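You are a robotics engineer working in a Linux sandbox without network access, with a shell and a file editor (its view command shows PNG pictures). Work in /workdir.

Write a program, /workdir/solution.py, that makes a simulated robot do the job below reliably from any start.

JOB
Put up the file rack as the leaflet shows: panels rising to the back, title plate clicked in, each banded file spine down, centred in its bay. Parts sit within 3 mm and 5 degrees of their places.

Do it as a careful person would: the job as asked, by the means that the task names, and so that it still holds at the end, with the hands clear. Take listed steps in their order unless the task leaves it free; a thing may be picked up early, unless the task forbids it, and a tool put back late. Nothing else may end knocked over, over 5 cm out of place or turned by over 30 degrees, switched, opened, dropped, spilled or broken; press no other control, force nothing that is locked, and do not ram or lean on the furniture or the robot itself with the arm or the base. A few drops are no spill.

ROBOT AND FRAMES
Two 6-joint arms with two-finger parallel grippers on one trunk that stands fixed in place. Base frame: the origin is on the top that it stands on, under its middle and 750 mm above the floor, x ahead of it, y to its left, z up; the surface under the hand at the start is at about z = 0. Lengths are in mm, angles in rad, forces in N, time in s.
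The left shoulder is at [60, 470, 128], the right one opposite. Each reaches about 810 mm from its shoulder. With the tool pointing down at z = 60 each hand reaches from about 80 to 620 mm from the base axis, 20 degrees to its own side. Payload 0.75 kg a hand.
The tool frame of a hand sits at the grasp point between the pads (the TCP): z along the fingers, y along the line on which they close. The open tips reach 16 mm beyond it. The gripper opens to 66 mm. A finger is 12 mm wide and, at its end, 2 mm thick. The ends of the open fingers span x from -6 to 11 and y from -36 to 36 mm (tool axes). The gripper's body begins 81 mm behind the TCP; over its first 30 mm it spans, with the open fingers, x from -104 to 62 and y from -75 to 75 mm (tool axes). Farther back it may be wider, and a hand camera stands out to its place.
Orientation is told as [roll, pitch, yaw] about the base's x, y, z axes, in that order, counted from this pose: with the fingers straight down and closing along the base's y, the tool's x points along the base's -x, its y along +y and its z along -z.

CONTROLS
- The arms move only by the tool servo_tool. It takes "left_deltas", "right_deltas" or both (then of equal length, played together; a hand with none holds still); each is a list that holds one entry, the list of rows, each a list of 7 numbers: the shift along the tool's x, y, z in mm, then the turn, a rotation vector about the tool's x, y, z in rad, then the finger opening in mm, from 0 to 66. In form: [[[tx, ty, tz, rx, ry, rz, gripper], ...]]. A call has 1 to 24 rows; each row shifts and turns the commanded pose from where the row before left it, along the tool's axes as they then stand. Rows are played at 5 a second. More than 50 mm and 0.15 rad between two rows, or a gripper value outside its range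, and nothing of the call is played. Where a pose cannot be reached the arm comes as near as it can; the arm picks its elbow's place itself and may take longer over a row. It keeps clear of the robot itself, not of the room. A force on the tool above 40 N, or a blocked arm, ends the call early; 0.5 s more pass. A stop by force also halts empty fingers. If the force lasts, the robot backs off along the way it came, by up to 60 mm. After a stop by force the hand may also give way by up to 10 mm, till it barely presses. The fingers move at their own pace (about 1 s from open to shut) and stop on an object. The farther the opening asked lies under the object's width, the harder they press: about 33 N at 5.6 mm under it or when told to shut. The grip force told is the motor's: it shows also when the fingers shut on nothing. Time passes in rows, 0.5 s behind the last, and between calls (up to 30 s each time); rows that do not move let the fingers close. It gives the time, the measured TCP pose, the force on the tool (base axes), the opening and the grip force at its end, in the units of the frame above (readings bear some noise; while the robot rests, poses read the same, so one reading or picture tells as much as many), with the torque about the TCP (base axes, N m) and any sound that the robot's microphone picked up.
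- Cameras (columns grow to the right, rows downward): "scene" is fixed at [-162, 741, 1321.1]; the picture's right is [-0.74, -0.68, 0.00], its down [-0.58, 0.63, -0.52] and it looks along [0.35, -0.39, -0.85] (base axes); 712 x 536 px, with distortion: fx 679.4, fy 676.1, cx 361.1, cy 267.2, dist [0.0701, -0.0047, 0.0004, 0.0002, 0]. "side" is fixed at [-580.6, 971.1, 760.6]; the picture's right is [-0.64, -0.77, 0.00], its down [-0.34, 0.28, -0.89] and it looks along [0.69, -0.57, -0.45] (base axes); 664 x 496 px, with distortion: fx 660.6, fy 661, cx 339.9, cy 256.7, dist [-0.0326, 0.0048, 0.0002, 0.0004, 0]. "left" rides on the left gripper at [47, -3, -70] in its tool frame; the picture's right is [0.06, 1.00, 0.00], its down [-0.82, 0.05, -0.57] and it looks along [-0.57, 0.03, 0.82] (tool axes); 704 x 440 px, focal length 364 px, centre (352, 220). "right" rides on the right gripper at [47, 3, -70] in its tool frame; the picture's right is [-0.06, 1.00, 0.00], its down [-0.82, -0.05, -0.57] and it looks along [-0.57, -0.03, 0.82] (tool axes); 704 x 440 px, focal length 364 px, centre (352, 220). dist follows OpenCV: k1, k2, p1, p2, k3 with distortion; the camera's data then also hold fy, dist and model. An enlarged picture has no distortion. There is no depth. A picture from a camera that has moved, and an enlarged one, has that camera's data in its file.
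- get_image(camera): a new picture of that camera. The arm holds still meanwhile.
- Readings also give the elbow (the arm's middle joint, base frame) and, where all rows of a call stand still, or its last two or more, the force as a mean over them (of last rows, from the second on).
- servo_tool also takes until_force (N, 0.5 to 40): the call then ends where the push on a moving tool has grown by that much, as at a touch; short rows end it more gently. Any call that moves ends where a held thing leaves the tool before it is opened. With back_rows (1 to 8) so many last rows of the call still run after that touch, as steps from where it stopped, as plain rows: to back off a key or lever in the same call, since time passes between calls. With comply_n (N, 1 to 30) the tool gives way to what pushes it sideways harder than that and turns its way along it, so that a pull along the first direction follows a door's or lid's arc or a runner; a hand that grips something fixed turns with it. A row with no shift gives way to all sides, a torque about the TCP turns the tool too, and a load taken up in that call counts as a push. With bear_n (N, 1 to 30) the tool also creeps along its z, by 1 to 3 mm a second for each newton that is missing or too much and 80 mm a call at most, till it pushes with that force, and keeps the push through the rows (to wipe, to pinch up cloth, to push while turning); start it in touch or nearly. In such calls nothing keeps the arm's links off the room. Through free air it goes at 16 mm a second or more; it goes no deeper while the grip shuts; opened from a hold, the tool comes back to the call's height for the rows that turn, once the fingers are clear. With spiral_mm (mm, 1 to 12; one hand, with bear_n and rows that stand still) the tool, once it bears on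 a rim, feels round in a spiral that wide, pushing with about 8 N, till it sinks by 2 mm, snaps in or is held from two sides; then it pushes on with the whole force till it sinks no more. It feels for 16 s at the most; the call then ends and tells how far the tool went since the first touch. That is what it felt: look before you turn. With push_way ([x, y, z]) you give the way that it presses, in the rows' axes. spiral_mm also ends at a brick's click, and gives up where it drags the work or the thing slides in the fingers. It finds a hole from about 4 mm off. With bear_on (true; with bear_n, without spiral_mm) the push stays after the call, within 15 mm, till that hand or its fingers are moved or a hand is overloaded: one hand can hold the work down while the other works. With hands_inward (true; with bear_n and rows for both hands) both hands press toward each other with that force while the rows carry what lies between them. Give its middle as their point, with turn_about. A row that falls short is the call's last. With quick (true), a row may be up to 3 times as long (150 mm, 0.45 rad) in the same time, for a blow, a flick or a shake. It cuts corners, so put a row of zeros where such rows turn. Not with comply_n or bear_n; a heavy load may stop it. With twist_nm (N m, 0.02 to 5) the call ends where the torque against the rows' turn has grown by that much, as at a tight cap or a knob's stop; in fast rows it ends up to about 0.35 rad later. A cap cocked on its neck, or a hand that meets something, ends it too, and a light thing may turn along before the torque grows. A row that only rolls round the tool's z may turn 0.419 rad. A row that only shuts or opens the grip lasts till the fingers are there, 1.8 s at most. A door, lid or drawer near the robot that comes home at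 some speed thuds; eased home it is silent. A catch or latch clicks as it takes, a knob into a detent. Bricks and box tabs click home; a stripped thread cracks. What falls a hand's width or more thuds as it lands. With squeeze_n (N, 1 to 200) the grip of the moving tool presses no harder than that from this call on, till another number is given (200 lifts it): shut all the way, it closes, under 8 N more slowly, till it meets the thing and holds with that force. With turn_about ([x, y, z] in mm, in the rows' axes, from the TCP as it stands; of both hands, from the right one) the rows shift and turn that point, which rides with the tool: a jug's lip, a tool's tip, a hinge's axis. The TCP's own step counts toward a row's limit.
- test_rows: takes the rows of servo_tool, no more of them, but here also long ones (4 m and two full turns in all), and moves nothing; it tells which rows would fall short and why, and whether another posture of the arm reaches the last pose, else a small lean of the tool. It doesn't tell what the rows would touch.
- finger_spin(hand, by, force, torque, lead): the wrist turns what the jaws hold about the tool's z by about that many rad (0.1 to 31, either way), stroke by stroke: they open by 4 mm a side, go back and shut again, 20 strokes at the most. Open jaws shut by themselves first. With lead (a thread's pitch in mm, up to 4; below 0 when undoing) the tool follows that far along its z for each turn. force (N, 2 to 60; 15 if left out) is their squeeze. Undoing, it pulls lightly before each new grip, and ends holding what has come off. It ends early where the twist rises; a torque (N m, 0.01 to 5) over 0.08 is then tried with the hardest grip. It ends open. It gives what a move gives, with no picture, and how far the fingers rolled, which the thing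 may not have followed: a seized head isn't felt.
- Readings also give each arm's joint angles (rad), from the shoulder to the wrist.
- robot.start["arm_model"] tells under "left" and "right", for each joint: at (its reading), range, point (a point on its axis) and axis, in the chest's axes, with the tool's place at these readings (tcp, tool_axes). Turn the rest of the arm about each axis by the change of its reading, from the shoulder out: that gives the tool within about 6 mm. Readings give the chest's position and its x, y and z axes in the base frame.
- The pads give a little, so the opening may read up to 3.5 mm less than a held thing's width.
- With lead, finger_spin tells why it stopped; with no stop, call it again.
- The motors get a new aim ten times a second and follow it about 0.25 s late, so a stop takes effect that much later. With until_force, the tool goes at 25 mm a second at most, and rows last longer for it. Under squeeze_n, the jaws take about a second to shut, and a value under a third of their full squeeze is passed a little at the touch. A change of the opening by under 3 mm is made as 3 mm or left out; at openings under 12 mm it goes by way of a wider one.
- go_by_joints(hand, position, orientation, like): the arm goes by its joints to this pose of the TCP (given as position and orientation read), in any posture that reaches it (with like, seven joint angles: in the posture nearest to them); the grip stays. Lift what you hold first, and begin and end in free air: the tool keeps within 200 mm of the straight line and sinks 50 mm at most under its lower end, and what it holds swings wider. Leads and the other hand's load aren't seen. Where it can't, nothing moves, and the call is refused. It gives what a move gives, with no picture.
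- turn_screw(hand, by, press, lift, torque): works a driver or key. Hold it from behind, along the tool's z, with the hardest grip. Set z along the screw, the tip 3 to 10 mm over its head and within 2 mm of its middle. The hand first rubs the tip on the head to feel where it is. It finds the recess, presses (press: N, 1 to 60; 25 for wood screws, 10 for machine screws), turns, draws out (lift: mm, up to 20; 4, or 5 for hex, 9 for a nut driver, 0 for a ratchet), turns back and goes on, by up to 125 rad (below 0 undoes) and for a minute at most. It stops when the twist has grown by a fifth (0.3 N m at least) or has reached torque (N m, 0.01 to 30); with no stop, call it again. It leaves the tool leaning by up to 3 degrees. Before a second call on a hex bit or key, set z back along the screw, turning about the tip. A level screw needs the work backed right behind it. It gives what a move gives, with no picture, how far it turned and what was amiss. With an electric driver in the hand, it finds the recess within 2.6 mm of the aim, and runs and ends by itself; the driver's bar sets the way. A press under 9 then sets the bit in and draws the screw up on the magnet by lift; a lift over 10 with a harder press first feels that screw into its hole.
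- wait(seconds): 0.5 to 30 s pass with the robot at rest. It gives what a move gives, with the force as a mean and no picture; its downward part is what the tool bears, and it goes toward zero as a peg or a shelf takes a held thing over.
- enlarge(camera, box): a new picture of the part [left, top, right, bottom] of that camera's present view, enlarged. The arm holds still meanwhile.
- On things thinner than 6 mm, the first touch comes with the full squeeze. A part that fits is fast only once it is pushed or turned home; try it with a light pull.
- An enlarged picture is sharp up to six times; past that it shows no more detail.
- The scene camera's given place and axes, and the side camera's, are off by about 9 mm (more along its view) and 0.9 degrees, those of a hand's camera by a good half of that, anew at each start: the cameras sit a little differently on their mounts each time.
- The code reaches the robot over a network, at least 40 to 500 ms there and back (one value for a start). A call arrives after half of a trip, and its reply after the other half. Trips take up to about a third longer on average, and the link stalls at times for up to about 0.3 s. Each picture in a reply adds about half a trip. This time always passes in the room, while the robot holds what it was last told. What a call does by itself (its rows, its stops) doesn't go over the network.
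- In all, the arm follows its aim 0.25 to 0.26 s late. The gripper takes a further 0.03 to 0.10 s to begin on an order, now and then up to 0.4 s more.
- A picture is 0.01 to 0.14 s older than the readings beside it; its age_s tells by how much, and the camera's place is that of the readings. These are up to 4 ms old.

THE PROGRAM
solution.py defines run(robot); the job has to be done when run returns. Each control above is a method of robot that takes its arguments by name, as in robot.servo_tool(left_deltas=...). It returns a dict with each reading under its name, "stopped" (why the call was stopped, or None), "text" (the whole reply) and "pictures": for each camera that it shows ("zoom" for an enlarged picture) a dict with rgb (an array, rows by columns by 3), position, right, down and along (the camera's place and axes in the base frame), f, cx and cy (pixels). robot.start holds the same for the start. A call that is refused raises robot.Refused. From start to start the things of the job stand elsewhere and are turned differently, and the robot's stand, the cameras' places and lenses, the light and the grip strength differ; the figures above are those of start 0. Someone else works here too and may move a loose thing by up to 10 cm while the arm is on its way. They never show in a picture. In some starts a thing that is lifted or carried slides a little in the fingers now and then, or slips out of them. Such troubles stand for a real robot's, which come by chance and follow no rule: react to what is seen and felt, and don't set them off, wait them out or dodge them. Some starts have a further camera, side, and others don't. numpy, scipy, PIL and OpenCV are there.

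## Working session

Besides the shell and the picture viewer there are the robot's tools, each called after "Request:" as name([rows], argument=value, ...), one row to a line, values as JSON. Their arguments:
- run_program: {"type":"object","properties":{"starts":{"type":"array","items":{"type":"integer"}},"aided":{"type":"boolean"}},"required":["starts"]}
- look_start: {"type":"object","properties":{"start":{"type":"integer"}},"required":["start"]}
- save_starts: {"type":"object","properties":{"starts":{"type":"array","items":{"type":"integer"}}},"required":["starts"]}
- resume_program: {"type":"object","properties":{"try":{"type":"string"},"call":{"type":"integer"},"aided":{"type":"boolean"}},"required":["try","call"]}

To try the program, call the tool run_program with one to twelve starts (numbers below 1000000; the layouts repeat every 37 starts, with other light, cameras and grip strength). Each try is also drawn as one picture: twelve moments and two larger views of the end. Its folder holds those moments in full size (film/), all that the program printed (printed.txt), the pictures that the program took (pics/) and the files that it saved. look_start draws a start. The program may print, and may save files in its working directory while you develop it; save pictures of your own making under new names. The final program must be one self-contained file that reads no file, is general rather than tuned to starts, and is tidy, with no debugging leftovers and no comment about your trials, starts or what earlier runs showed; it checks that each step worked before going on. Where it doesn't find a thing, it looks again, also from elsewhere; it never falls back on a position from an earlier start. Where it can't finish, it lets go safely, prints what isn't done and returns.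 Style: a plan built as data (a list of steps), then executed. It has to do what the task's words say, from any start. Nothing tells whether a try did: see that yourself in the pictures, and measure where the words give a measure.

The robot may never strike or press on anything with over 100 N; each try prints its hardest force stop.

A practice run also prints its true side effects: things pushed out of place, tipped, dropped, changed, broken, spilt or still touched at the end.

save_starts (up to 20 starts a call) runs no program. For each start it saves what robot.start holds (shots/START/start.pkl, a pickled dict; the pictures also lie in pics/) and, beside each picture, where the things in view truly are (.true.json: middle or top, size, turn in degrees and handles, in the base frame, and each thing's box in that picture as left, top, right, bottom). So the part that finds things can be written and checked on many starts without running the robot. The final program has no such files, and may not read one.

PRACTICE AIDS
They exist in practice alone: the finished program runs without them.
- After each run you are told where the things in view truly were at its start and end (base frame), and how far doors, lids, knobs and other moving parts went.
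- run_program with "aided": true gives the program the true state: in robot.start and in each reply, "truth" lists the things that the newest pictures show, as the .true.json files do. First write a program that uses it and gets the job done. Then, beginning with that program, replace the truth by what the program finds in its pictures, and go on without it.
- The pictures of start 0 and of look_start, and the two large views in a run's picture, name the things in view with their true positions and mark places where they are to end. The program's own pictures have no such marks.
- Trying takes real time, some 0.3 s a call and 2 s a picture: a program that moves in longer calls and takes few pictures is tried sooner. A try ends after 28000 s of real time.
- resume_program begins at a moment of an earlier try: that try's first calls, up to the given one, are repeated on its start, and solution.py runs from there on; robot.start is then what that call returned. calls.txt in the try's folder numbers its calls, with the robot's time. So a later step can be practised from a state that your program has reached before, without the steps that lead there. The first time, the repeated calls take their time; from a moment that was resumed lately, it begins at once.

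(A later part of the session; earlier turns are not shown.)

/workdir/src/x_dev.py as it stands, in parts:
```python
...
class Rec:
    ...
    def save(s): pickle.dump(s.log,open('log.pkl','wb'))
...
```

```bash
cd /workdir && cat src/c_view.py src/d_things.py src/e_calib.py
```

```text
# ---------------------------------------------------------------- pictures

# Shares of red, green and blue. The files are listed from the back of the rack to its front, as in the leaflet.
COLOURS = {"yellow": (0.53, 0.44, 0.03), "purple": (0.31, 0.2, 0.49), "orange": (0.66, 0.31, 0.03),
           "blue": (0.05, 0.32, 0.63)}
GREY_AND_WOOD = ((0.33, 0.33, 0.33), (0.52, 0.31, 0.17))


def colour_shares(pixels):
    return (pixels + np.float32(3)) / (pixels + np.float32(3)).sum(-1, keepdims=True)


def hue(pixels):
    """The median hue, in degrees, of those pixels that are not grey."""
    hues, richness, _ = cv2.cvtColor(np.float32(pixels).reshape(1, -1, 3), cv2.COLOR_RGB2HSV)[0].T
    return np.median(hues[richness > 0.25]) if richness.max() > 0.25 else np.inf


def camera_pose(picture):
    U, _, V = np.linalg.svd(np.c_[picture["right"], picture["down"], picture["along"]])
    T = shift(*picture["position"])
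    T[:3, :3] = U @ V
    return T


def sample(image, uv):
    """Image values at a two-dimensional array of pixels."""
    uv = np.clip(uv, -1e4, 1e4).astype(np.float32)
    return cv2.remap(image, uv[..., 0], uv[..., 1], cv2.INTER_LINEAR, borderMode=cv2.BORDER_REPLICATE)


class View:
    """A picture from a hand's camera, with the joint angles at which it was taken."""

    def __init__(self, picture, arm, others=()):
        self.rgb = np.asarray(picture["rgb"], np.uint8)
        self.f, self.centre = picture["f"], np.array([picture["cx"], picture["cy"]]) - 0.5
        self.size = np.array(self.rgb.shape[1::-1])
        self.arm, self.gap, self.others = arm, round(arm.gap), list(others)
        self.angles, self.error = arm.ik(camera_pose(picture) @ inv(arm.told_mount)), np.eye(4)
        self.free, self.stand = self.beside_fingers(), tuple(arm.angles)

    @property
    def pose(self):
        return self.arm.fk(self.angles + self.arm.offset) @ self.arm.mount @ self.error

    def project(self, points):
        """Pixels of points that are given in the camera's frame."""
        return self.f * points[..., :2] / np.maximum(points[..., 2:], 1.0) + self.centre

    def beside_fingers(self):
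        """The pixels that the hand's own fingers leave free."""
        mask = np.zeros(self.size[::-1], np.uint8)
        mask[3:-3, 3:-3] = 1
        for finger in fingers(self.gap):
            points = apply(inv(self.arm.mount), finger.points)
            hull = cv2.convexHull(self.project(points[points[:, 2] > 15]).astype(np.int32))
            cv2.fillConvexPoly(mask, hull, 0)
            cv2.polylines(mask, [hull], True, 0, int(0.09 * self.f))
        return mask

    def only(self, colour):
        """This view in black and white: white where no other known colour is nearer than this one."""
        view, shares = copy(self), colour_shares(cv2.medianBlur(self.rgb, 5))
        misses = [norm(shares - np.float32(known), axis=2) for known in (colour, *COLOURS.values(), *GREY_AND_WOOD)]
        view.rgb = np.dstack([np.uint8(255) * (np.argmin(misses, axis=0) == 0)] * 3)
        return view

    def index(self, uv):
        u, v = (np.clip(uv[..., k] + 0.5, 0, self.size[k] - 1).astype(np.int32) for k in (0, 1))
        return v, u

    def sees(self, points, solids):
        """Which points of the room are in the picture and not behind one of the (pose, solid) pairs."""
        camera = self.pose
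        seen = self.free[self.index(self.project(apply(inv(camera), points)))] > 0
        for pose, solid in [*solids, *self.others]:
            seen &= ~solid.hides(apply(inv(pose), points), apply(inv(pose), camera[:3, 3]))
        return seen

    @lru_cache(maxsize=5)
    def crests(self):
        """How clearly each pixel lies on an edge: 16 ways of growing brighter, then 8 of any change."""
        gy, gx = np.gradient(cv2.GaussianBlur(np.log(self.rgb + np.float32(18)), (0, 0), 1.1), axis=(0, 1))
        mx, my, xx, xy, yy = (g.mean(2) for g in (gx, gy, gx * gx, gx * gy, gy * gy))
        maps = []
        for k in range(24):
            c, s = np.float32([np.cos(k * np.pi / 8), np.sin(k * np.pi / 8)])
            across = np.sqrt(abs(c * c * xx + 2 * c * s * xy + s * s * yy)) if k > 15 else c * mx + s * my
            r = np.maximum(across - 2 * np.sqrt(abs(s * s * xx - 2 * c * s * xy + c * c * yy)) - 0.003, 0)
            step = np.array([round(1.3 * float(s)), round(1.3 * float(c))])
            crest = (across >= np.roll(across, step, (0, 1))) & (across >= np.roll(across, -step, (0, 1)))
            maps.append((255 * crest * r / (r + 0.008)).astype(np.uint8))
        return maps

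    @lru_cache(maxsize=8)
    def edge_maps(self, spread):
        """The same for an edge within `spread` pixels."""
        disc = cv2.getStructuringElement(cv2.MORPH_ELLIPSE, (2 * spread + 1,) * 2)
        maps = np.array([cv2.GaussianBlur(cv2.dilate(m, disc), (0, 0), 0.3 + 0.4 * spread) for m in self.crests()])
        maps[:, self.free == 0] = 40 + 12 * min(spread, 5)
        return maps

    def scores(self, edges, poses, tolerance):
        """How well the edge samples match the picture at each of many poses, from 0 to 1."""
        poses = (inv(self.pose) @ poses).astype(np.float32)
        points, along, outward = (np.einsum("nij,mj->nmi", poses[:, :3, :3], edges[:, k:k + 3].astype(np.float32),
                                            optimize=True) for k in (0, 3, 6))
        points += poses[:, None, :3, 3]
        normal = np.cross(points, along)
        normal *= np.sign((normal * outward).sum(-1, keepdims=True))
        way = np.round(np.arctan2(normal[..., 1], normal[..., 0]) * 8 / np.pi).astype(int)
        way = np.where(edges[:, 9] != 0, (way + 8 * (edges[:, 9] < 0)) % 16, 16 + way % 8)
        spread = int(np.clip(round(tolerance * self.f / max(np.median(points[..., 2]), 150)), 1, 14))
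        return self.edge_maps(spread)[(way, *self.index(self.project(points)))].mean(1) / 255

    def find_edges(self, edges, reach):
        """Search across each edge sample (camera frame): the pixels found, the normals, which count."""
        uv = self.project(edges[:, :3])
        normal = np.cross(edges[:, :3], edges[:, 3:6])
        normal = normal[:, :2] * np.sign((normal * edges[:, 6:9]).sum(1, keepdims=True) + 1e-9)
        normal /= norm(normal, axis=1, keepdims=True) + 1e-9
        s = np.arange(-np.ceil(reach) - 3, np.ceil(reach) + 3.01, 0.5)
        line, along = uv[:, None] + normal[:, None] * s[:, None], normal[:, None, ::-1] * [-1, 1]
        shades = self.rgb + np.float32(18)
        profile = np.mean([sample(shades, line + k * along) for k in (-2, -1, 0, 1, 2)], axis=0)
        slope = 2 * gaussian_filter1d(profile / profile.mean(1, keepdims=True), 1.6, axis=1, order=1)
        strength = np.where(edges[:, 9:] != 0, edges[:, 9:] * slope.mean(2), np.sqrt((slope ** 2).mean(2)))
        crest = (strength >= np.roll(strength, 1, 1)) & (strength >= np.roll(strength, -1, 1)) & (strength > 0.008)
        worth = (crest * np.sqrt(abs(strength)) * np.exp(-(s / reach) ** 2))[:, 6:-6]
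        i, best = np.arange(len(uv)), 6 + worth.argmax(1)
        before, peak, after = strength[i, best - 1], strength[i, best], strength[i, best + 1]
        found = s[best] + 0.25 * np.clip((before - after) / np.minimum(before - 2 * peak + after, -1e-9), -1, 1)
        return uv + normal * found[:, None], normal, worth.max(1) > 0


def distinct(found, score, apart, count):
    """The best few rows of a search that differ from each other by more than `apart` somewhere."""
    kept = []
    for k in range(len(found)):
        if len(kept) < count and all((abs(found[k] - found[j]) > apart).any() for j in kept):
            kept.append(k)
    return found[kept], score[kept]


def search(sights, place, spans, steps, keep=60):
    """Scan a grid of parameters, narrowing in on those whose pose `place(x)` matches best.

    A sight is a view with the edge samples to look for. Gives parameters and scores, best first.
    """
    steps = np.array(steps, float)
    found = np.array(list(product(*(np.arange(-round(span / step), round(span / step) + 1) * step
                                    for span, step in zip(spans, steps)))))
    around = np.array(list(product(*((-1, 0, 1) if span else (0,) for span in spans))))
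    while True:
        samples = max(len(edges) for _, edges in sights) * len(found)
        thin = max(1, int(samples / 2e6))
        score = np.concatenate([np.mean([view.scores(edges[::thin], place(part), 0.6 * steps[0])
                                         for view, edges in sights], axis=0)
                                for part in np.array_split(found, samples // thin // 250000 + 1)])
        order = np.argsort(-score)
        if steps[0] <= 1:
            return found[order], score[order]
        steps /= 2
        best = found[order[:keep * (4 if steps[0] > 2 else 1)]]
        found = np.unique((best[:, None] + around * steps).reshape(-1, len(steps)).round(6), axis=0)


def fit(sights, poses, spreads, reaches=(4, 3, 2, 1.5), start=0.0):
    """Adjust parameters until the edge samples lie on the pictures' edges.

    `poses(x)` gives, for each sight, the samples' frame as seen from the camera; `spreads` tells
    how far each parameter may be from zero. Gives them, and for each sight the share that fits.
    """
    x, spreads = np.zeros(len(spreads)) + start, np.array(spreads, float)
    for reach in reaches:
        now, nudged = poses(x), [poses(x + d) for d in np.diag(1e-4 * spreads)]
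        rows, shares = [], []
        for k, (view, edges) in enumerate(sights):
            here = moved(now[k], edges)
            scale = max(1.0, 0.6 * view.f / np.median(here[:, 2]))
            found, normal, good = view.find_edges(here, reach * scale)
            errors = np.array([((view.project(apply(P[k], edges[:, :3])) - found) * normal).sum(1) / scale
                               for P in [now, *nudged]])
            rows.append(np.c_[errors[0], 1e4 * (errors[1:] - errors[0]).T,
                              np.full(len(edges), min(1.0, 60 / len(edges)))][good])
            shares.append(np.mean(good & (abs(errors[0]) < max(1, reach / 1.5))))
        rows = np.vstack(rows)
        error, J, step = rows[:, 0], rows[:, 1:-1], np.zeros(len(x))
        for _ in range(5):
            weight = rows[:, -1] / (1 + ((error + J @ step) / (0.3 * reach)) ** 2) ** 2 / 0.6 ** 2
            step = -np.linalg.solve((J.T * weight) @ J + np.eye(len(x)), (J.T * weight) @ error + x / spreads)
        x += step * spreads
    return x, np.array(shares)


# ---------------------------------------------------------------- the things of the job

BASE_TOP, TENON = 28.0, 22.3
SLOTS = (100.0, 60.0, 20.0, -20.0, -60.0)
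TITLE_SLOT = -104.3
NO_EDGES = np.zeros((0, 10))


class Thing:
    """A rigid thing. Upright parts have x along their length and the origin under their middle."""

    def __init__(self, kind, solids, edges, length=0.0, height=0.0, thickness=0.0, weight=0.0,
                 name=None, colour=None):
        self.kind, self.name, self.colour, self.solids, self.edges = kind, name or kind, colour, solids, edges
        self.length, self.height, self.thickness, self.weight = length, height, thickness, weight
        self.across = np.eye(3)[1 if height else 2]
        self.support = self.local = self.home = self.source = self.stored = None

    @property
    def pose(self):
        if self.support is None or self.local is None:
            return self.local
        return None if self.support.pose is None else self.support.pose @ self.local

    @pose.setter
    def pose(self, T):
        self.local = inv(self.support.pose) @ T if self.support else T

    def rest_on(self, support):
        """From now on the thing moves with this support."""
        pose = self.pose
        self.support = support
        self.pose = pose

    def clear_edges(self, eye):
        """The edge samples that stand apart as seen from a point: of a narrow rim only the outer ones,
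        and no stripes or slots at a grazing angle."""
        way = eye - self.edges[:, :3]
        way /= norm(way, axis=1, keepdims=True)
        outward = self.edges[:, 6:9]
        face, rim = outward * self.across, outward * (1 - self.across)
        face, rim = ((way * v).sum(1) / (norm(v, axis=1) + 1e-9) for v in (face, rim))
        grazed = (self.edges[:, 9] != 0) & (abs(way @ self.across) < 0.35)
        return self.edges[((rim * face <= 0) | ((face > 0) & (rim * self.thickness > 3.5))) & ~grazed]

    @property
    def corners(self):
        return apply(self.pose, corners(*np.c_[self.edges[:, :3].min(0), self.edges[:, :3].max(0)]))


def make_base():
    edges = [rectangle(x, BASE_TOP, 3.8, 60.8, 1) for x in SLOTS] + [rectangle(TITLE_SLOT, BASE_TOP, 3.9, 35.9, 1)]
    rim = plate_edges([(120, -120), (120, 120), (-120, 120), (-120, -120)], BASE_TOP, 8)
    edges.append(moved(shift(z=BASE_TOP / 2) @ turn("x", 90 * DEG), rim))
    return Thing("base", [box((-120, 120), (-120, 120), (0, BASE_TOP))], np.vstack(edges), thickness=BASE_TOP)


def plate_edges(outline, thickness, step):
    """The edges of both faces of a plate whose outline (x, z) runs anticlockwise."""
    edges = []
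    for (x0, z0), (x1, z1) in zip(outline, outline[1:] + outline[:1]):
        for y in (-thickness / 2, thickness / 2):
            edges.append(edge((x0, y, z0), (x1, y, z1), (z1 - z0, np.sign(y), x0 - x1), 0, step))
    return np.vstack(edges)


def make_panel(height, radius=25.0):
    arc = [(75 - radius + radius * np.cos(a), height - radius + radius * np.sin(a))
           for a in np.linspace(0, np.pi / 2, 7)]
    half = [(60, 0), (60, TENON), (75, TENON), *arc]
    outline = half + [(-x, z) for x, z in half[::-1]]
    solids = [Solid([(x, y, z) for x, z in outline[2:-2] for y in (-3, 3)]), box((-60, 60), (-3, 3), (0, TENON + 1))]
    return Thing("panel", solids, plate_edges(outline, 6, 6), 150, height, 6, height / 180, f"{height} mm panel")


def make_title():
    outline = [(35, 0), (35, 34), (-35, 34), (-35, 0)]
    ends = [edge((x, -3, 34), (x, 3, 34), (x, 0, 0), 0, 2) for x in (-35, 35)]
    return Thing("title", [box((-35, 35), (-3, 3), (0, 34))], np.vstack([plate_edges(outline, 6, 4), *ends]),
                 70, 34, 6, 0.5, "title plate")


def make_file(name, colour):
    edges = [plate_edges([(180, 0), (180, 235), (-180, 235), (-180, 0)], 16.4, 9)]
    for y in (-8.2, 8.2):
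        label = moved(shift(0, y, 194.7) @ turn("x", 90 * DEG), rectangle(0, 0, 50, 15, 0, 6))
        band = [edge((118.4 + x, y, 5), (118.4 + x, y, 230), (np.sign(x), 0, 0), 1, 18) for x in (-2.8, 2.8)]
        edges += [np.vstack([label, *band]) + [0, 0, 0, 0, 0, 0, 0, np.sign(y), 0, 0]]
    edges = np.vstack(edges)
    edges[:, 1] *= np.interp(edges[:, 2], (0, 130), (1.09, 0.97))  # widest at the spine
    return Thing("file", [box((-180, 180), (-8.2, 8.2), (0, 235))], edges, 360, 235, 18, 4.5, f"{name} file", colour)


def make_stand():
    walls = [box((-130, 130), (y - 13, y + 13), (0, 50)) for y in (-54, 0, 54)]
    walls += [box((-130, 130), (s * 93, s * 105), (0, 50)) for s in (-1, 1)]
    return Thing("stand", walls, NO_EDGES)


def make_holder():
    return Thing("holder", [box((-120, 120), (-105, 105), (0, 20))], rectangle(0, 20, 120, 105, 0, 9))


def on_desk(centre):
    """Poses for rows of (dy, dx, yaw): `centre` shifted along its own level axes and turned about the upright."""
    def place(rows):
        poses = np.tile(np.eye(4), (len(rows), 1, 1))
        poses[:, :3, :3] = Rotation.from_rotvec(rows[:, 2:3] * [0, 0, 1]).as_matrix() @ centre[:3, :3]
        poses[:, :3, 3] = centre[:3, 3] + rows[:, 1::-1] @ turn("z", yaw_of(centre))[:3, :2].T
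        return poses
    return place


def astray(pose, height):
    """Poses for rows of (along, up, aside, lean, tilt, yaw): an upright part that has shifted, whose top
    lies so much farther aside than its foot, and that is turned about its top, in its plane and out of it."""
    def place(rows):
        along, up, aside, lean, tilt, yaw = rows.T
        poses = np.tile(np.eye(4), (len(rows), 1, 1))
        poses[:, :3, :3] = Rotation.from_rotvec(np.c_[-lean / height, tilt, yaw]).as_matrix()
        poses[:, :3, 3] = np.c_[along, aside + lean, up + height] - height * poses[:, :3, 2]
        return pose @ poses
    return place


def centred(in_hand):
    """A flat thing's pose in the hand, put square and midway between the pads."""
    y, z = [0, np.sign(in_hand[1, 1]), 0], in_hand[:3, 2] * [1, 0, 1] / norm(in_hand[::2, 2])
    T = shift(in_hand[0, 3], 0, in_hand[2, 3])
    T[:3, :3] = np.c_[np.cross(y, z), y, z]
    return T


# ---------------------------------------------------------------- calibration

FINGER_LINES = [((8, 33, 16), (-0.3, 33, 16)), ((-2.5, 33.2, 13.2), (-20, 37.7, -40)),
                ((3, 35.4, -6.6), (8.8, 38.1, -35)), ((0.1, 35.4, -7.3), (-10.7, 38.05, -40)),
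                ((8.6, 36.3, 14), (16.7, 52.5, -25))]
FINGER_EDGES = np.vstack([edge(np.multiply(a, (1, s, 1)), np.multiply(b, (1, s, 1)), (1, s, 0), 0, dist(a, b) / 14)
                          for s in (-1, 1) for a, b in FINGER_LINES])
OFFSET_SPREADS = np.array([1.5, 0.7, 0.7, 3, 2, 3]) * DEG


def fit_mount(view):
    """How the camera sits on its hand, from the edges of the open fingers: the share that fits, the pose."""
    view = copy(view)
    view.free = np.ones_like(view.free)
    told, sights, results = view.arm.told_mount, [(view, FINGER_EDGES)], []
    tool = view.pose @ inv(told)
    found = search(sights, lambda rows: tool @ np.array([shift(*-row) for row in rows]),
                   (14, 12, 18), (2, 2, 2), 20)
    for row in distinct(*found, 1.5, 4)[0]:
        rough = shift(*row) @ told
        x, shares = fit(sights, lambda x: [inv(rough @ to_pose(x))], spreads(3, 0.4), (4, 3, 2, 1.5, 1))
        results.append((shares[0], to_vector(inv(told) @ rough @ to_pose(x))))
    return max(results, key=lambda result: result[0])


def calibrate_mount(arm, views):
    good = list(islice((x for share, x in map(fit_mount, views) if share > 0.92), 3))
    if not good:
        raise Trouble(f"the {arm.side} camera does not make out its fingers")
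    arm.mount = arm.told_mount @ to_pose(np.median(good, axis=0))


def sight_base(view, base, near, span):
    """The base in one picture, whatever the camera's errors: the share that fits, its pose there, its edges."""
    def place(rows):
        poses = on_desk(near)(rows)
        poses[:, 2, 3] += rows[:, 3]
        return poses

    clear, results = base.clear_edges(apply(inv(near), view.pose[:3, 3])), []
    found, _ = distinct(*search([(view, clear)], place, (span, span, 12 * DEG, 24), (8, 8, 4 * DEG, 12)), 6, 2)
    for pose, pitch in product(place(found), (0, -40, 40, -80, 80)):
        rough = pose @ shift(pitch, 0, BASE_TOP)
        edges = clear[view.sees(apply(rough @ shift(z=-BASE_TOP), clear[:, :3]), [])]
        if len(edges) > 0.45 * len(clear):
            def seen(x):
                return [inv(view.pose) @ rough @ to_pose(x) @ shift(z=-BASE_TOP)]
            x, shares = fit([(view, edges)], seen, spreads(15, 4), (8, 6, 4, 3, 2, 1.5))
            results.append((shares[0], seen(x)[0], edges))
    return max(results, key=lambda result: result[0], default=(0, None, None))


def calibrate_joints(sightings):
    """Find the joints' reading errors from sightings (view, base in the view, edges). Gives the base's pose."""
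    mounts = {view.arm: view.arm.mount for view, _, _ in sightings}
    rough = sightings[0][0].pose @ sightings[0][1]
    scale = np.r_[100, 100, 1, np.tile(np.r_[OFFSET_SPREADS, spreads(0.6, 0.15)], len(mounts))]

    def base_pose(x):
        return flat_pose(*(x[:3] + [rough[0, 3], rough[1, 3], yaw_of(rough)]))

    def poses(x):
        for (arm, mount), part in zip(mounts.items(), x[3:].reshape(-1, 12)):
            arm.offset, arm.mount = part[:6], mount @ to_pose(part[6:])
        return [inv(view.pose) @ base_pose(x) for view, _, _ in sightings]

    def errors(x):
        return np.concatenate([x] + [(view.project(apply(a, edges[::15, :3])) - view.project(apply(b, edges[::15, :3]))).ravel()
                                     for a, (view, b, edges) in zip(poses(x * scale), sightings)])

    x = least_squares(errors, np.zeros(len(scale)), loss="soft_l1").x * scale
    x, shares = fit([(view, edges) for view, _, edges in sightings], poses, scale, (4, 3, 2, 1.5, 1.5), x)
    poses(x)
    return base_pose(x), shares
```

```bash
cd /workdir && cat src/f_desk.py src/g_survey.py src/x_dev.py; cat mk.py; cat solution.py
```

```text
# ---------------------------------------------------------------- looking and travelling

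EYE_OFFSETS = np.array(sorted(product(range(-120, 121, 30), range(-240, 241, 30), range(-60, 151, 30)), key=norm))


class Desk:
    """What is known of the desk, and the ways in which the arms look at it and travel over it."""

    def __init__(self, robot):
        self.robot = robot
        self.left, self.right = Arm(robot, "left"), Arm(robot, "right")
        self.base = make_base()
        self.things = [self.base]
        self.fixed = [(np.eye(4), solid) for solid in MAST + [box((-200, 900), (-900, 900), (-50, 0))]]
        self.fixed += [(shift(*arm.shoulder), PEDESTAL) for arm in (self.left, self.right)]
        self.unknown = [(np.eye(4), box((140, 900), (-900, 900), (0, 245)))]

    def other(self, arm):
        return self.right if arm is self.left else self.left

    def solids(self, *but):
        return [(thing.pose, solid) for thing in self.things if thing.pose is not None and thing not in but
                for solid in thing.solids]

    def room(self, arm, path, enough=30.0, but=()):
        """The free space round an arm and its load, at each step of a path."""
        upper, fore, *hand = arm.solids(path)
        load = [(hand[0][0] @ arm.in_hand, solid) for solid in arm.load.solids] if arm.load else []
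        others = self.solids(arm.load, *but) + self.unknown + self.fixed + self.other(arm).solids()
        least = clearances([fore, *hand, *load], others, enough)
        return np.minimum(least, clearances(load, [upper, fore], enough)) if load else least

    def plan(self, arm, poses, freedom, seed):
        """Bend a way through the poses until it is within reach and has room; its ends stay. None if it fails."""
        about = arm.in_hand @ shift(z=arm.load.height / 2) if arm.load else np.eye(4)
        counts, back = step_counts(poses, 30), inv(about)
        ends = self.room(arm, [arm.ik(poses[0]), arm.ik(poses[-1])])
        steps = np.arange(sum(counts) + 1)
        wanted = np.minimum(np.minimum(ends[0] + 5 * steps, ends[1] + 5 * steps[::-1]), 30)

        def bent(x):
            return [poses[0], *(T @ about @ to_pose(v * freedom) @ back for T, v in zip(poses[1:], x.reshape(-1, 6))),
                    poses[-1]]

        def faults(x):
            path = arm.route(bent(x), counts, about)
            return np.r_[x, np.maximum(wanted - self.room(arm, path), 0) / 4,
                         np.maximum([0.2, 0.1, 0.25, 0.2, 0.1, 0.2] - arm.slack(path), 0).ravel() * 25,
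                         np.maximum(abs(np.diff(path, axis=0)) - 0.25, 0).ravel() * 10]

        x = np.random.default_rng(seed).normal(0, min(seed, 0.8), 6 * (len(poses) - 2))
        if faults(x).max() > 0.5:
            x = least_squares(faults, x, ftol=0.02, max_nfev=25).x
        path = arm.route(bent(x), [3 * count for count in counts], about)
        roomy = (self.room(arm, path) > np.minimum(np.repeat(wanted, 3)[1:-1] - 6, 14)).all()
        return path if roomy and arm.slack(path[3:]).min() > 0 and abs(np.diff(path, axis=0)).max() < 0.4 else None

    def travel(self, arm, goal, ways=(), pace=40.0):
        """Take the hand to a pose by the first way that works: given ones, direct ones, or by its rest pose."""
        start, rest = arm.pose, self.rest_pose(arm)
        freedom = np.array([50, 50, 50, 10 * DEG, 2 * DEG, 15 * DEG]) if arm.load else spreads(50, 15)
        thirds = [blend(start, goal, s) for s in (1 / 3, 2 / 3)]
        ways = [*ways, thirds, [shift(z=80) @ blend(start, goal, s) for s in (0, 0.5, 1)],
                [shift(z=50) @ blend(start, rest, 0.3), rest, shift(z=50) @ blend(goal, rest, 0.3)]]
        for seed, vias in product(range(4), ways):
            path = self.plan(arm, [start, *vias, goal], freedom, seed)
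            if path is not None:
                return arm.follow(path, pace)
        raise Trouble(f"the {arm.side} arm finds no free way to {np.round(goal[:3, 3])}")

    def rest_pose(self, arm):
        return tool_pose((260, 0.9 * arm.shoulder[1], 340), 0, -10 * DEG)

    def rest(self, arm):
        self.travel(arm, self.rest_pose(arm))
        if not arm.load and arm.opening < 66:
            arm.grip(66)

    def vantage(self, arm, eye, target, yaw):
        """A pose with room and within reach that looks at the target from as near to `eye` as may be."""
        target, solids = np.array(target, float), self.fixed + self.other(arm).solids()
        for offset, more in product(EYE_OFFSETS, (0, 20, -20)):
            T = arm.gaze(eye + offset, target, yaw + more * DEG)
            if (arm.reaches(T, 0.12) and self.room(arm, [arm.ik(T)])[0] >= 25 and not any(
                    solid.hides(apply(inv(pose), [target]), apply(inv(pose), eye + offset)) for pose, solid in solids)):
                return T
        raise Trouble(f"the {arm.side} camera has no view of {np.round(target)}")

    def turn_to(self, arm, eye, target, yaw=0.0):
        goal = self.vantage(arm, eye, target, yaw)
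        if arm.miss(goal) > 15:
            self.travel(arm, goal)

    def look(self, arm, eye, target, yaw=0.0):
        self.turn_to(arm, eye, target, yaw)
        return self.shoot(arm)

    def shoot(self, arm, points=None):
        """A picture from a hand's camera; with points, an enlarged one that takes them in."""
        others = self.other(arm).solids()
        if points is None:
            return View(self.robot.get_image(camera=arm.side)["pictures"][arm.side], arm, others)
        whole = self.robot.start["pictures"][arm.side]
        size = np.array(whole["rgb"].shape[1::-1])
        seen = apply(inv(arm.pose @ arm.mount), points)
        uv = np.clip(whole["f"] * seen[:, :2] / np.maximum(seen[:, 2:], 1) + size / 2, 0, size)
        half = size / 2 * np.clip(((np.ptp(uv, axis=0) + 24) / size).max(), 1 / 5, 1)
        middle = np.clip((uv.min(0) + uv.max(0)) / 2, half, size - half)
        frame = [int(round(v)) for v in (*(middle - half), *(middle + half))]
        return View(self.robot.enlarge(camera=arm.side, box=frame)["pictures"]["zoom"], arm, others)

    def visible(self, view, thing):
        """The thing's edge samples that the view should show, but for those at the narrow gap round a plate."""
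        edges = thing.clear_edges(apply(inv(thing.pose), view.pose[:3, 3]))
        points = apply(thing.pose, edges[:, :3])
        apart = [solid.distance(apply(inv(pose), points)) > 2.5 for pose, solid in self.solids(thing)
                 if thing.kind != "file"]
        return edges[np.all([view.sees(points, self.solids()), *apart], axis=0)]

    def riders(self, support):
        return [thing for thing in self.things if thing.support is support]

    def sights(self, views, things):
        """For each view that shows enough of them, the edge samples of some things in the first one's frame."""
        edges = [np.vstack([moved(inv(things[0].pose) @ thing.pose, self.visible(view, thing)) for thing in things])
                 for view in views]
        return [sight for sight in zip(views, edges) if len(sight[1]) >= 8]

    def locate(self, views, thing, place, spans, steps):
        """Move a thing, with all that rests on it, to the best of the poses `place(rows)`."""
        if sights := self.sights(views, [thing, *self.riders(thing)]):
            thing.pose = place(search(sights, place, spans, steps)[0][:1])[0]

    def align(self, views, things):
        """Turn each camera a little, so that it shows these things where they are known to be."""
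        for stand in {view.stand for view in views}:
            if sights := self.sights([view for view in views if view.stand == stand], things):
                camera = sights[0][0].pose

                def turns(rows):
                    return np.array([to_pose(np.r_[0, 0, 0, row / [350, 350, 150]]) for row in rows])

                found, _ = search(sights, lambda rows: camera @ turns(rows) @ inv(camera) @ things[0].pose,
                                  (8, 8, 2), (2, 2, 2), 20)
                for view in views:
                    view.error = view.error @ turns(-found[:1] * (view.stand == stand))[0]

    def follow_up(self, views, part, spans, freedom):
        """Move an upright part to the best of the poses into which it may have strayed, if that fits better."""
        views = views + [view.only(part.colour) for view in views if part.colour]
        if not (sights := self.sights(views, [part])):
            return
        place, results = astray(part.pose, part.height), []
        found, _ = distinct(*search(sights, place, spans, (4, 4, 4, 4, 2 * DEG, DEG)), 2.5, 3)
        for k, pose in enumerate([part.pose, *place(found)]):
            part.pose = pose
            share = self.measure(views, {part: freedom}, play=0)[part]
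            score = np.mean([view.scores(edges, part.pose[None], 0.6) for view, edges in sights])
            results.append((score + share / 2 - 0.02 * bool(k), part.pose))
        part.pose = max(results, key=lambda result: result[0])[1]

    def measure(self, views, freedoms, play=1.0):
        """Refine the poses of the cameras and of things, each as far as its freedom allows.

        Gives the share of each thing's edges that fits.
        """
        things, stands = list(freedoms), sorted({view.stand for view in views})
        pairs = [(view, thing, edges) for view in views for thing in things
                 if len(edges := self.visible(view, thing)) >= 8]
        if not pairs:
            return dict.fromkeys(things, 0.0)
        cameras = {view: (view.pose, len(things) + stands.index(view.stand)) for view in views}

        def placed(thing, x):
            pivot = shift(z=0 if thing.support is self.base else thing.height)
            pose = placed(thing.support, x) @ thing.local if thing.support in things else thing.pose
            return pose @ pivot @ to_pose(x.reshape(-1, 6)[things.index(thing)]) @ inv(pivot)

        def poses(x):
            return [inv(cameras[view][0] @ to_pose(x.reshape(-1, 6)[cameras[view][1]])) @ placed(thing, x)
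                    for view, thing, _ in pairs]

        scale = np.concatenate([*freedoms.values(), *[play * spreads(1.2, 0.3)] * len(stands)]) + 1e-6
        x, shares = fit([(view, edges) for view, _, edges in pairs], poses, scale, (6, 4, 3, 2, 1.5) if play else (6, 4, 3, 3))
        result = {}
        for thing, pose in [(thing, placed(thing, x)) for thing in things]:
            counts = np.array([len(edges) * (one is thing) for _, one, edges in pairs])
            result[thing] = shares @ counts / max(counts.sum(), 30)
            thing.pose = pose
        for arm in (self.left, self.right):
            if arm.load in things:
                arm.in_hand = inv(arm.pose) @ arm.load.pose
        for view, (_, k) in cameras.items():
            view.error = view.error @ to_pose(x.reshape(-1, 6)[k])
        return result


# ---------------------------------------------------------------- finding the things

# From the back of the rack to its front, as the leaflet shows.
HEIGHTS = (170, 150, 130, 110, 90)

# Places of the camera, counted from the base, and its yaw in degrees, for calibrating each arm.
STANDS = {"left": [((-110, 60, 390), 0), ((-130, -30, 380), 35), ((-60, 90, 390), 70), ((-190, 60, 380), -50),
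                   ((-10, 170, 380), -90), ((-160, 130, 440), -20), ((-40, 30, 430), 20), ((-220, 0, 350), 0)],
          "right": [((-190, -120, 380), -10), ((-130, -150, 390), 40), ((-20, -170, 390), 100), ((-220, -60, 380), 60),
                    ((-60, -130, 390), 20), ((-240, -90, 350), 15), ((-170, -60, 440), 35), ((-110, -90, 370), 70)]}

# For a part in the holder or the stand: the camera's place (on either side) and aim, counted from
# the middle of the part's top, and how far the part may have strayed (see `astray`).
GLANCES = {"panel": ((-155, 80, 230), (-20, 0, -40), (40, 12, 0, 16, 16 * DEG, 0)),
           "title": ((-75, 65, 230), (0, 0, 0), (20, 0, 12, 0, 0, 0)),
           "file": ((-330, 110, 150), (-130, 0, -70), (64, 0, 8, 8, 0, 0))}

# How far a thing may be from where it is thought to be, along and about its own axes.
ON_DESK = np.array([5, 5, 0, 0, 0, 1.5 * DEG])
IN_SLOT = np.array([3, 5, 1, 1.5 * DEG, 0.3 * DEG, 1 * DEG])
IN_HAND = np.array([3, 2, 3, 0.6 * DEG, 1.5 * DEG, 0.8 * DEG])
SETTLED = np.array([0.5, 0.4, 0.2, 0.6 * DEG, 0.1 * DEG, 0.2 * DEG])


class Survey(Desk):
    """The parts of the rack, their places on the base, and the search for them."""

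    def __init__(self, robot):
        super().__init__(robot)
        self.panels, self.title = [make_panel(height) for height in HEIGHTS], make_title()
        self.files = [make_file(*colour) for colour in COLOURS.items()]
        self.stand, self.holder, self.first_place = make_stand(), make_holder(), None
        self.things += [*self.panels, self.title, *self.files, self.stand, self.holder]
        for part in [*self.panels, self.title, *self.files]:
            part.support = part.source = self.stand if part.kind == "file" else self.holder
        for panel, x in zip(self.panels, SLOTS):
            panel.home = flat_pose(x, 0, -90 * DEG) @ shift(z=BASE_TOP - 20)
        self.title.home = flat_pose(TITLE_SLOT, 0, -90 * DEG) @ shift(z=BASE_TOP - 12)
        self.title.local = self.title.stored = flat_pose(-95, 0, -90 * DEG) @ shift(z=8)
        for file, x in zip(self.files, SLOTS):
            file.home = flat_pose(x - 20, 0, 90 * DEG) @ shift(z=BASE_TOP)

    def spot_base(self, attempt):
        """Roughly where the base stands, from a sweep of the left camera."""
        for y in (200, 80, -40, 320):
            near = flat_pose(320, y + 40 * attempt, 0)
            view = self.look(self.left, apply(near, (-110 - 30 * attempt, 40, 390)), near[:3, 3])
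            share, seen, _ = sight_base(view, self.base, near, 88)
            if share > 0.82:
                return flat_pose(*(view.pose @ seen)[:2, 3], 0)
        raise Trouble("the base is not to be seen")

    def get_bearings(self, attempt):
        """Find the base, and from pictures of it the errors of both arms and their cameras."""
        self.rest(self.right)
        near, sightings = self.spot_base(attempt), []
        for arm in (self.left, self.right):
            views, good = [], []
            for eye, yaw in STANDS[arm.side]:
                views.append(self.look(arm, apply(near, eye), apply(near, (0, 0, BASE_TOP)), yaw * DEG))
                share, seen, edges = sight_base(views[-1], self.base, near, 72)
                if share > 0.87 - 0.03 * attempt:
                    good.append((views[-1], seen, edges))
                if len(good) == 5:
                    break
            if len(good) < 3:
                raise Trouble(f"the {arm.side} camera does not make out the base")
            calibrate_mount(arm, views)
            sightings += good
            self.rest(arm)
        self.base.pose, shares = calibrate_joints(sightings)
        self.first_place = self.base.pose
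        print('  cal', shares, self.left.offset / DEG, self.right.offset / DEG)  # DEV
        NOTE('cal', self, self.base, {}, [])  # DEV
        if np.sort(shares)[1] < 0.7:
            raise Trouble("the pictures of the base do not agree")

    def find_files(self, attempt):
        """Find the row of files to the right of the base, and tell them apart by their colours."""
        arm, stand, files, centre = self.right, self.stand, self.files, self.base.pose @ shift(60, -320)
        stand.pose, slots = None, [shift(0, y, 8) for y in (-81, -27, 27, 81)]
        views = [self.look(arm, apply(centre, (-270, y + 30 * attempt, 440)), apply(centre, (-50, y, 220)))
                 for y in (-120, 0, 120)]
        tops = [moved(slot, edge((-172, y, 235), (172, y, 235), (0, y, 0), 0, 12)) for slot in slots for y in (-8, 8)]
        place = on_desk(centre)
        found, _ = search([(view, np.vstack(tops)) for view in views], place, (200, 90, 33 * DEG), (8, 30, 3 * DEG))
        row = place(found[:1])[0]
        views += [self.look(arm, apply(row, (-330, y, 390)), apply(row, (-130, 0, 170)), yaw_of(row))
                  for y in (110, -110)]
        stand.pose = row
        for file, slot in zip(files, slots):
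            file.local = slot
        self.locate(views, stand, on_desk(row), (8, 48, 2 * DEG), (4, 8, 1 * DEG))
        shares = self.measure(views, {stand: ON_DESK, **dict.fromkeys(files, IN_SLOT / 2)})
        seen = [(file.local, self.cover_hue(views, file)) for file in files]
        errors, seen = min((([abs(hue(file.colour) - shown) for file, (_, shown) in zip(files, order)], order)
                            for order in permutations(seen)), key=lambda choice: norm(choice[0]))
        print('  files', np.array(errors), np.array(list(shares.values())))  # DEV
        if max(errors) > 30 or min(shares[file] for file in files) < 0.5:
            stand.pose = None
            raise Trouble("the files in the stand are not to be made out")
        for file, (slot, _) in zip(files, seen):
            file.local = file.stored = slot
        for file in files: NOTE('found', self, file, {}, views if file is files[0] else [])  # DEV

    def cover_hue(self, views, file):
        """The hue of a file's covers near its top, where its neighbours tint it least."""
        points = apply(file.pose, corners(np.r_[-170:-55:8, 60:110:8], (-9.5, 9.5), (190, 205, 215, 222, 229)))
        return hue(np.vstack([view.rgb[view.index(view.project(apply(inv(view.pose), points)))]
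                              [view.sees(points, self.solids())] for view in views
                              if abs(apply(inv(file.pose), view.pose[:3, 3])[1]) > 45] + [np.ones(3)]))

    def find_panels(self, attempt):
        """Find the holder to the left of the base, and tell the panels in it apart by their heights."""
        arm, holder, panels = self.left, self.holder, self.panels
        holder.pose, centre = None, flat_pose(315, self.base.pose[1, 3] + 325, 0)
        views = [self.look(arm, apply(centre, (-125, y + 25 * attempt, 390)), apply(centre, (5, y / 2, 95)))
                 for y in (-120, -40, 40, 120)]
        slots = [shift(30, y, 5) for y in (-88, -44, 0, 44, 88)]
        ends = [moved(slot, edge((-75, y, 25), (-75, y, 65), (0, y, 0), 0, 8)) for slot in slots for y in (-3, 3)]
        place = on_desk(centre)
        found, _ = search([(view, np.vstack([holder.edges, *ends])) for view in views], place,
                          (132, 108, 21 * DEG), (6, 12, 3 * DEG))
        holder.pose, scores, poses = place(found[:1])[0], {}, {}
        for panel, (k, slot) in product(panels, enumerate(slots)):
            top, place = panel.edges[panel.edges[:, 2] > panel.height - 40], astray(holder.pose @ slot, panel.height)
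            found, score = search([(view, top) for view in views], place, (0, 0, 0, 14, 0, 0), np.ones(6))
            scores[panel, k], poses[panel, k] = score[0], place(found[:1])[0]
        order = max(permutations(range(5)), key=lambda order: sum(map(scores.get, zip(panels, order))))
        for panel, k in zip(panels, order):
            panel.pose = poses[panel, k]
        shares = self.measure(views, {holder: ON_DESK, **dict.fromkeys(panels, IN_SLOT / 2)})
        print('  panels', order, np.array(list(shares.values())))  # DEV
        for part in panels: NOTE('found', self, part, {}, views if part is panels[0] else [])  # DEV
        if min(shares.values()) < 0.6:
            raise Trouble("the panels in the holder are not to be made out")
        for panel in panels:
            panel.stored = panel.local

    def find_part(self, part, attempt):
        """Find one part near its place in the holder or the stand, looking from either side."""
        arm, yaw = self.right if part.kind == "file" else self.left, yaw_of(part.source.pose)
        (x, y, z), aim, spans = GLANCES[part.kind]
        part.support, part.local = part.source, part.stored
        top = shift(*apply(part.pose, (0, 0, part.height))) @ turn("z", yaw)
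        views = [self.look(arm, apply(top, (x, side * (y - 10 * attempt), z + 25 * attempt)), apply(top, aim), yaw)
                 for side in (-1, 1)]
        self.follow_up(views, part, spans, IN_SLOT)
        shares = self.measure(views, {part: IN_SLOT})
        NOTE('found', self, part, shares, views)  # DEV
        strange = part.colour and abs(hue(part.colour) - self.cover_hue(views, part)) > 25
        if shares[part] < 0.75 - 0.03 * attempt or strange:
            raise Trouble(f"the {part.name} is not to be seen in the {part.source.name}")

    def find_source(self, part, attempt):
        """Find a part again whose holder or stand has been moved."""
        arm, source, before = self.right if part.kind == "file" else self.left, part.source, part.source.pose
        part.support, part.local = source, part.stored
        eye, aim = ((-300, 0, 440), (-60, 0, 200)) if part.kind == "file" else ((-125, 0, 390), (5, 0, 70))
        views = [self.look(arm, apply(before, eye) + [0, y, 20 * attempt], apply(before, aim)) for y in (-90, 90)]
        self.locate(views, source, on_desk(before), (112, 112, 20 * DEG), (8, 8, 4 * DEG))
        self.measure(views, {source: ON_DESK})
        try:
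            self.find_part(part, attempt)
        except Trouble:
            source.pose = before
            raise

    def fence(self, _):
        """From now on, keep out of just those parts of the desk that have not been looked at."""
        back = self.base.pose[0, 3] + 135
        self.unknown = [(self.stand.pose, box((-200, 400), (-600, -125), (0, 140))),
                        (self.holder.pose, box((-125, 400), (140, 500), (0, 90))),
                        (np.eye(4), box((back, 900), (self.stand.pose[1, 3] + 200, 900), (0, 270)))]

# ---- development helpers
import pickle,time
np.set_printoptions(precision=2,suppress=True,linewidth=200)
class Rec:
    def __init__(s,robot): s._r=robot; s.start=STATE['start'] if STATE else robot.start; s.Refused=robot.Refused; s.log=[]; s.truth={}; s._t(robot.start); s.n=STATE["n"] if STATE else 0
    def _t(s,r):
        for t in r.get('truth',[]): s.truth[t['name']]=t
    def __getattr__(s,name):
        def f(**k):
            r=getattr(s._r,name)(**k); s._t(r); s.n+=1
            s.log.append(dict(n=s.n,name=name,args=k,r={a:b for a,b in r.items() if a!='pictures'}))
            ex=[l for l in r['text'].split('\n') if not l.startswith(('left_','right_','time','chest','left joints','right joints','taken','stops so far','head pan')) and 'f, cx' not in l]
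            if ex and name!='test_rows': print('   #%d'%s.n,ex)
            return r
        return f
    def save(s): pickle.dump(s.log,open('log.pkl','wb'))
    def tr(s,*names):
        for n,t in s.truth.items():
            if any(n.startswith(x) for x in names): print('   TRUE',n,t['centre'],t.get('yaw'),t.get('tilt'),t.get('foot_top_z'))
    def T(s,name):
        t=[t for n,t in s.truth.items() if n.startswith(name)][0]; return flat_pose(*t['centre'][:2],(t['yaw']+90)*DEG)
def fmt(T):
    return '%s %s'%(T[:3,3].round(1),np.degrees(Rotation.from_matrix(T[:3,:3]@DOWN[:3,:3]).as_euler('xyz')).round(1))
def fv(v): return '%s %s'%(np.round(v[:3],2),np.degrees(v[3:]).round(2))
DRIVES=[]
KEEP=[]
TN={'170':'tallest rack','150':'tall rack','130':'medium rack','110':'low rack','90 ':'lowest rack','tit':'title','bas':'slotted'}
def true_of(rb,part):
    key=TN.get(part.name[:3],part.name.split()[0]+' banded'); return [t for n,t in rb.truth.items() if n.startswith(key)][0]
def NOTE(tag,J,part,shares,views):
    rb=J.robot; s='  %s %s'%(tag,part.name[:6])
    if shares: s+=' sh %.2f/%.2f'%(shares.get(J.base,0),shares.get(part,0))
    if getattr(rb,'truth',0):
        t=true_of(rb,part); c=apply(part.pose,(0,0,part.height/2)); b=np.array(true_of(rb,J.base)['centre'])*[1,1,0]
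        if part is J.base: s+=' err %s'%((c-b)[:2].round(1))
        else: s+=' err %s'%((c-J.base.pose[:3,3])-(t['centre']-b)).round(1)+' t%d'%t['tilt']
        if part.support is J.base: s+=' lean '+''.join(str(int(true_of(rb,p)['tilt'])) for p in J.panels if p.support is J.base)
    if tag=='watch': s+=' fault '+fv(J.fault(part))
    print(s)
    KEEP.append((tag,[dict(rgb=v.rgb.astype(np.uint8),f=v.f,centre=v.centre,size=v.size,cam=v.pose,shifted=v.pose,mask=np.packbits(v.free),others=v.others and [(T,S.points) for T,S in v.others]) for v in views],part.name,{**{t.name:t.pose for t in J.things},**{'on '+t.name:t.support.name for t in J.things if t.support}}))

STATE=None; STATES={}
def STEP(J,name,attempt):
    if STATE and name==STATE['name'] and attempt<STATE['attempt']: return True
    print('==',name,attempt,J.robot.n,max(J.left.reply['time'],J.right.reply['time']),round(time.process_time()))
    st={k:v for k,v in J.robot.start.items() if k!='truth'}
    st['pictures']={k:{**p,'rgb':np.shape(p['rgb'])} for k,p in st['pictures'].items()}
    STATES[J.robot.n]=pickle.dumps(dict(n=J.robot.n,name=name,attempt=attempt,start=st,truth=J.robot.truth,
        things={t.name:(t.support and t.support.name,t.local,t.stored) for t in J.things},first=J.first_place,unknown=[(T,S.points) for T,S in J.unknown],
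        arms={a.side:{**{k:v for k,v in vars(a).items() if k not in('robot','load','reply')},'load':a.load and a.load.name,'reply':{'time':a.reply['time']}} for a in (J.left,J.right)}))
def RESUMED(J,plan):
    if not STATE: return plan
    by={t.name:t for t in J.things}; J.robot.truth.update(STATE['truth'])
    for n,(s,l,st) in STATE['things'].items(): by[n].support,by[n].local,by[n].stored=by.get(s),l,st
    J.first_place=STATE['first']; J.unknown=[(T,Solid(P)) for T,P in STATE['unknown']]
    for a in (J.left,J.right): vars(a).update(STATE['arms'][a.side]); a.load=by.get(a.load)
    names=[s.name for s in plan]; plan=plan[names.index(STATE['name']):]
    if STATE.get('until'): plan=plan[:[s.name for s in plan].index(STATE['until'])]
    return plan
_run=run
def run(robot):
    import sys,traceback
    out=sys.stdout; sys.stdout=open('dev.txt','w',buffering=1)
    try: _run(robot)
    except Exception: traceback.print_exc(file=sys.stdout); print('Could not: CRASH')
    finally:
        sys.stdout=out; pickle.dump(KEEP,open('keep.pkl','wb')); pickle.dump(STATES,open('states.pkl','wb'))
        print(''.join([l[:130].rstrip()+'\n' for l in open('dev.txt') if l.startswith(('Could','The rack','Not'))][:7]))
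"""mk.py [run call [until]]: build solution.py, with a saved state if given"""
import sys,glob,pickle,base64,zlib
s=''.join(open(f).read() for f in sorted(glob.glob('/workdir/src/[a-x]*.py')))
if len(sys.argv)>1:
    st=pickle.loads(pickle.load(open(f'/workdir/runs/{sys.argv[1]}/states.pkl','rb'))[int(sys.argv[2])])
    if len(sys.argv)>3: st['until']=sys.argv[3]
    print(st['name'],st['attempt'])
    s+='\nimport base64,zlib\nSTATE=pickle.loads(zlib.decompress(base64.b64decode(%r)))\n'%base64.b64encode(zlib.compress(pickle.dumps(st)))
    s+="for p in STATE['start']['pictures'].values(): p['rgb']=np.zeros(p['rgb'],np.uint8)\n"
    if glob.glob('/workdir/extra.py'): s+=open('/workdir/extra.py').read()
open('/workdir/solution.py','w').write(s)
import numpy as np
from PIL import Image
def run(robot):
    def show(tag,r):
        p=robot.get_image(camera='scene')
        t=[t for t in p['truth'] if t['name'].startswith('yellow')][0]
        print(tag,r['time'],r['right_position'],r['right_orientation'],r['right_force'],r['right_ft_torque'],r['right_finger_gap'],'|',t['centre'],t['yaw'],t['tilt'])
    show('start',robot.start)
    Image.fromarray(robot.get_image(camera='right')['pictures']['right']['rgb']).save('a.png')
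    r=robot.servo_tool(right_deltas=[[[0,0,0,0,0,0,60]]*2]); show('open',r)
    Image.fromarray(robot.get_image(camera='right')['pictures']['right']['rgb']).save('b.png')
    for k in range(3):
        r=robot.wait(seconds=0.5); show('wait',r)
```

```bash
cd /workdir && cp -r src src_v10 && ls runs/037_start244 runs/036_start244 runs/036_start244/film && sed -n '310,326p' runs/036_start244/calls.txt | cut -c1-400 && cat runs/037_start244/printed.txt && python - <<'E'
from PIL import Image
a=Image.open('runs/037_start244/a.png');b=Image.open('runs/037_start244/b.png')
m=Image.new('RGB',(a.width*2,a.height));m.paste(a,(0,0));m.paste(b,(a.width,0));m.save('m.png')
E
```

```text
runs/036_start244:
calls.txt
dev.txt
film
film.png
keep.pkl
pics
printed.txt
solution.py
states.pkl

runs/036_start244/film:
00_0s.png
01_42s.png
02_71s.png
03_114s.png
04_145s.png
05_206s.png
06_260s.png
07_363s.png
08_448s.png
09_627s.png
10_734s.png
11_816s.png

runs/037_start244:
a.png
b.png
calls.txt
film
film.png
pics
printed.txt
solution.py
310 593.9 s servo_tool
311 595.8 s servo_tool
312 597.2 s servo_tool
313 599.2 s servo_tool
314 601.6 s servo_tool
315 610.6 s servo_tool
316 614.6 s servo_tool
317 618.6 s servo_tool
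318 620.6 s servo_tool
319 622.6 s servo_tool
320 624.2 s servo_tool
321 626.6 s servo_tool
322 631.9 s servo_tool
323 633.5 s servo_tool
324 634.7 s servo_tool
325 639.5 s servo_tool
326 639.5 s get_image
start 622.6 [114.8, 40.6, 224.9] [-0.042, -0.611, 1.62] [-0.3, 2.2, 7.4] [-0.57, -0.05, 0.04] 17.6 | [114.0, 42.0, 118.0] 0.0 0
open 624.4 [115.6, 40.2, 221.9] [-0.044, -0.611, 1.621] [1.0, 3.7, 3.0] [-0.18, 0.06, 0.05] 60.1 | [113.0, 42.0, 118.0] 0.0 0
wait 625.9 [115.6, 40.2, 221.8] [-0.044, -0.611, 1.621] [0.3, 0.2, 0.9] [-0.08, 0.02, 0.01] 60.1 | [113.0, 42.0, 118.0] 0.0 0
wait 627.1 [115.6, 40.2, 221.8] [-0.044, -0.612, 1.621] [0.9, 0.6, 0.0] [-0.05, 0.03, -0.02] 60.1 | [113.0, 42.0, 118.0] 0.0 0
wait 628.4 [115.6, 40.2, 221.9] [-0.044, -0.612, 1.621] [0.5, 0.9, -0.3] [-0.05, 0.04, 0.01] 60.1 | [113.0, 42.0, 118.0] 0.0 0
```

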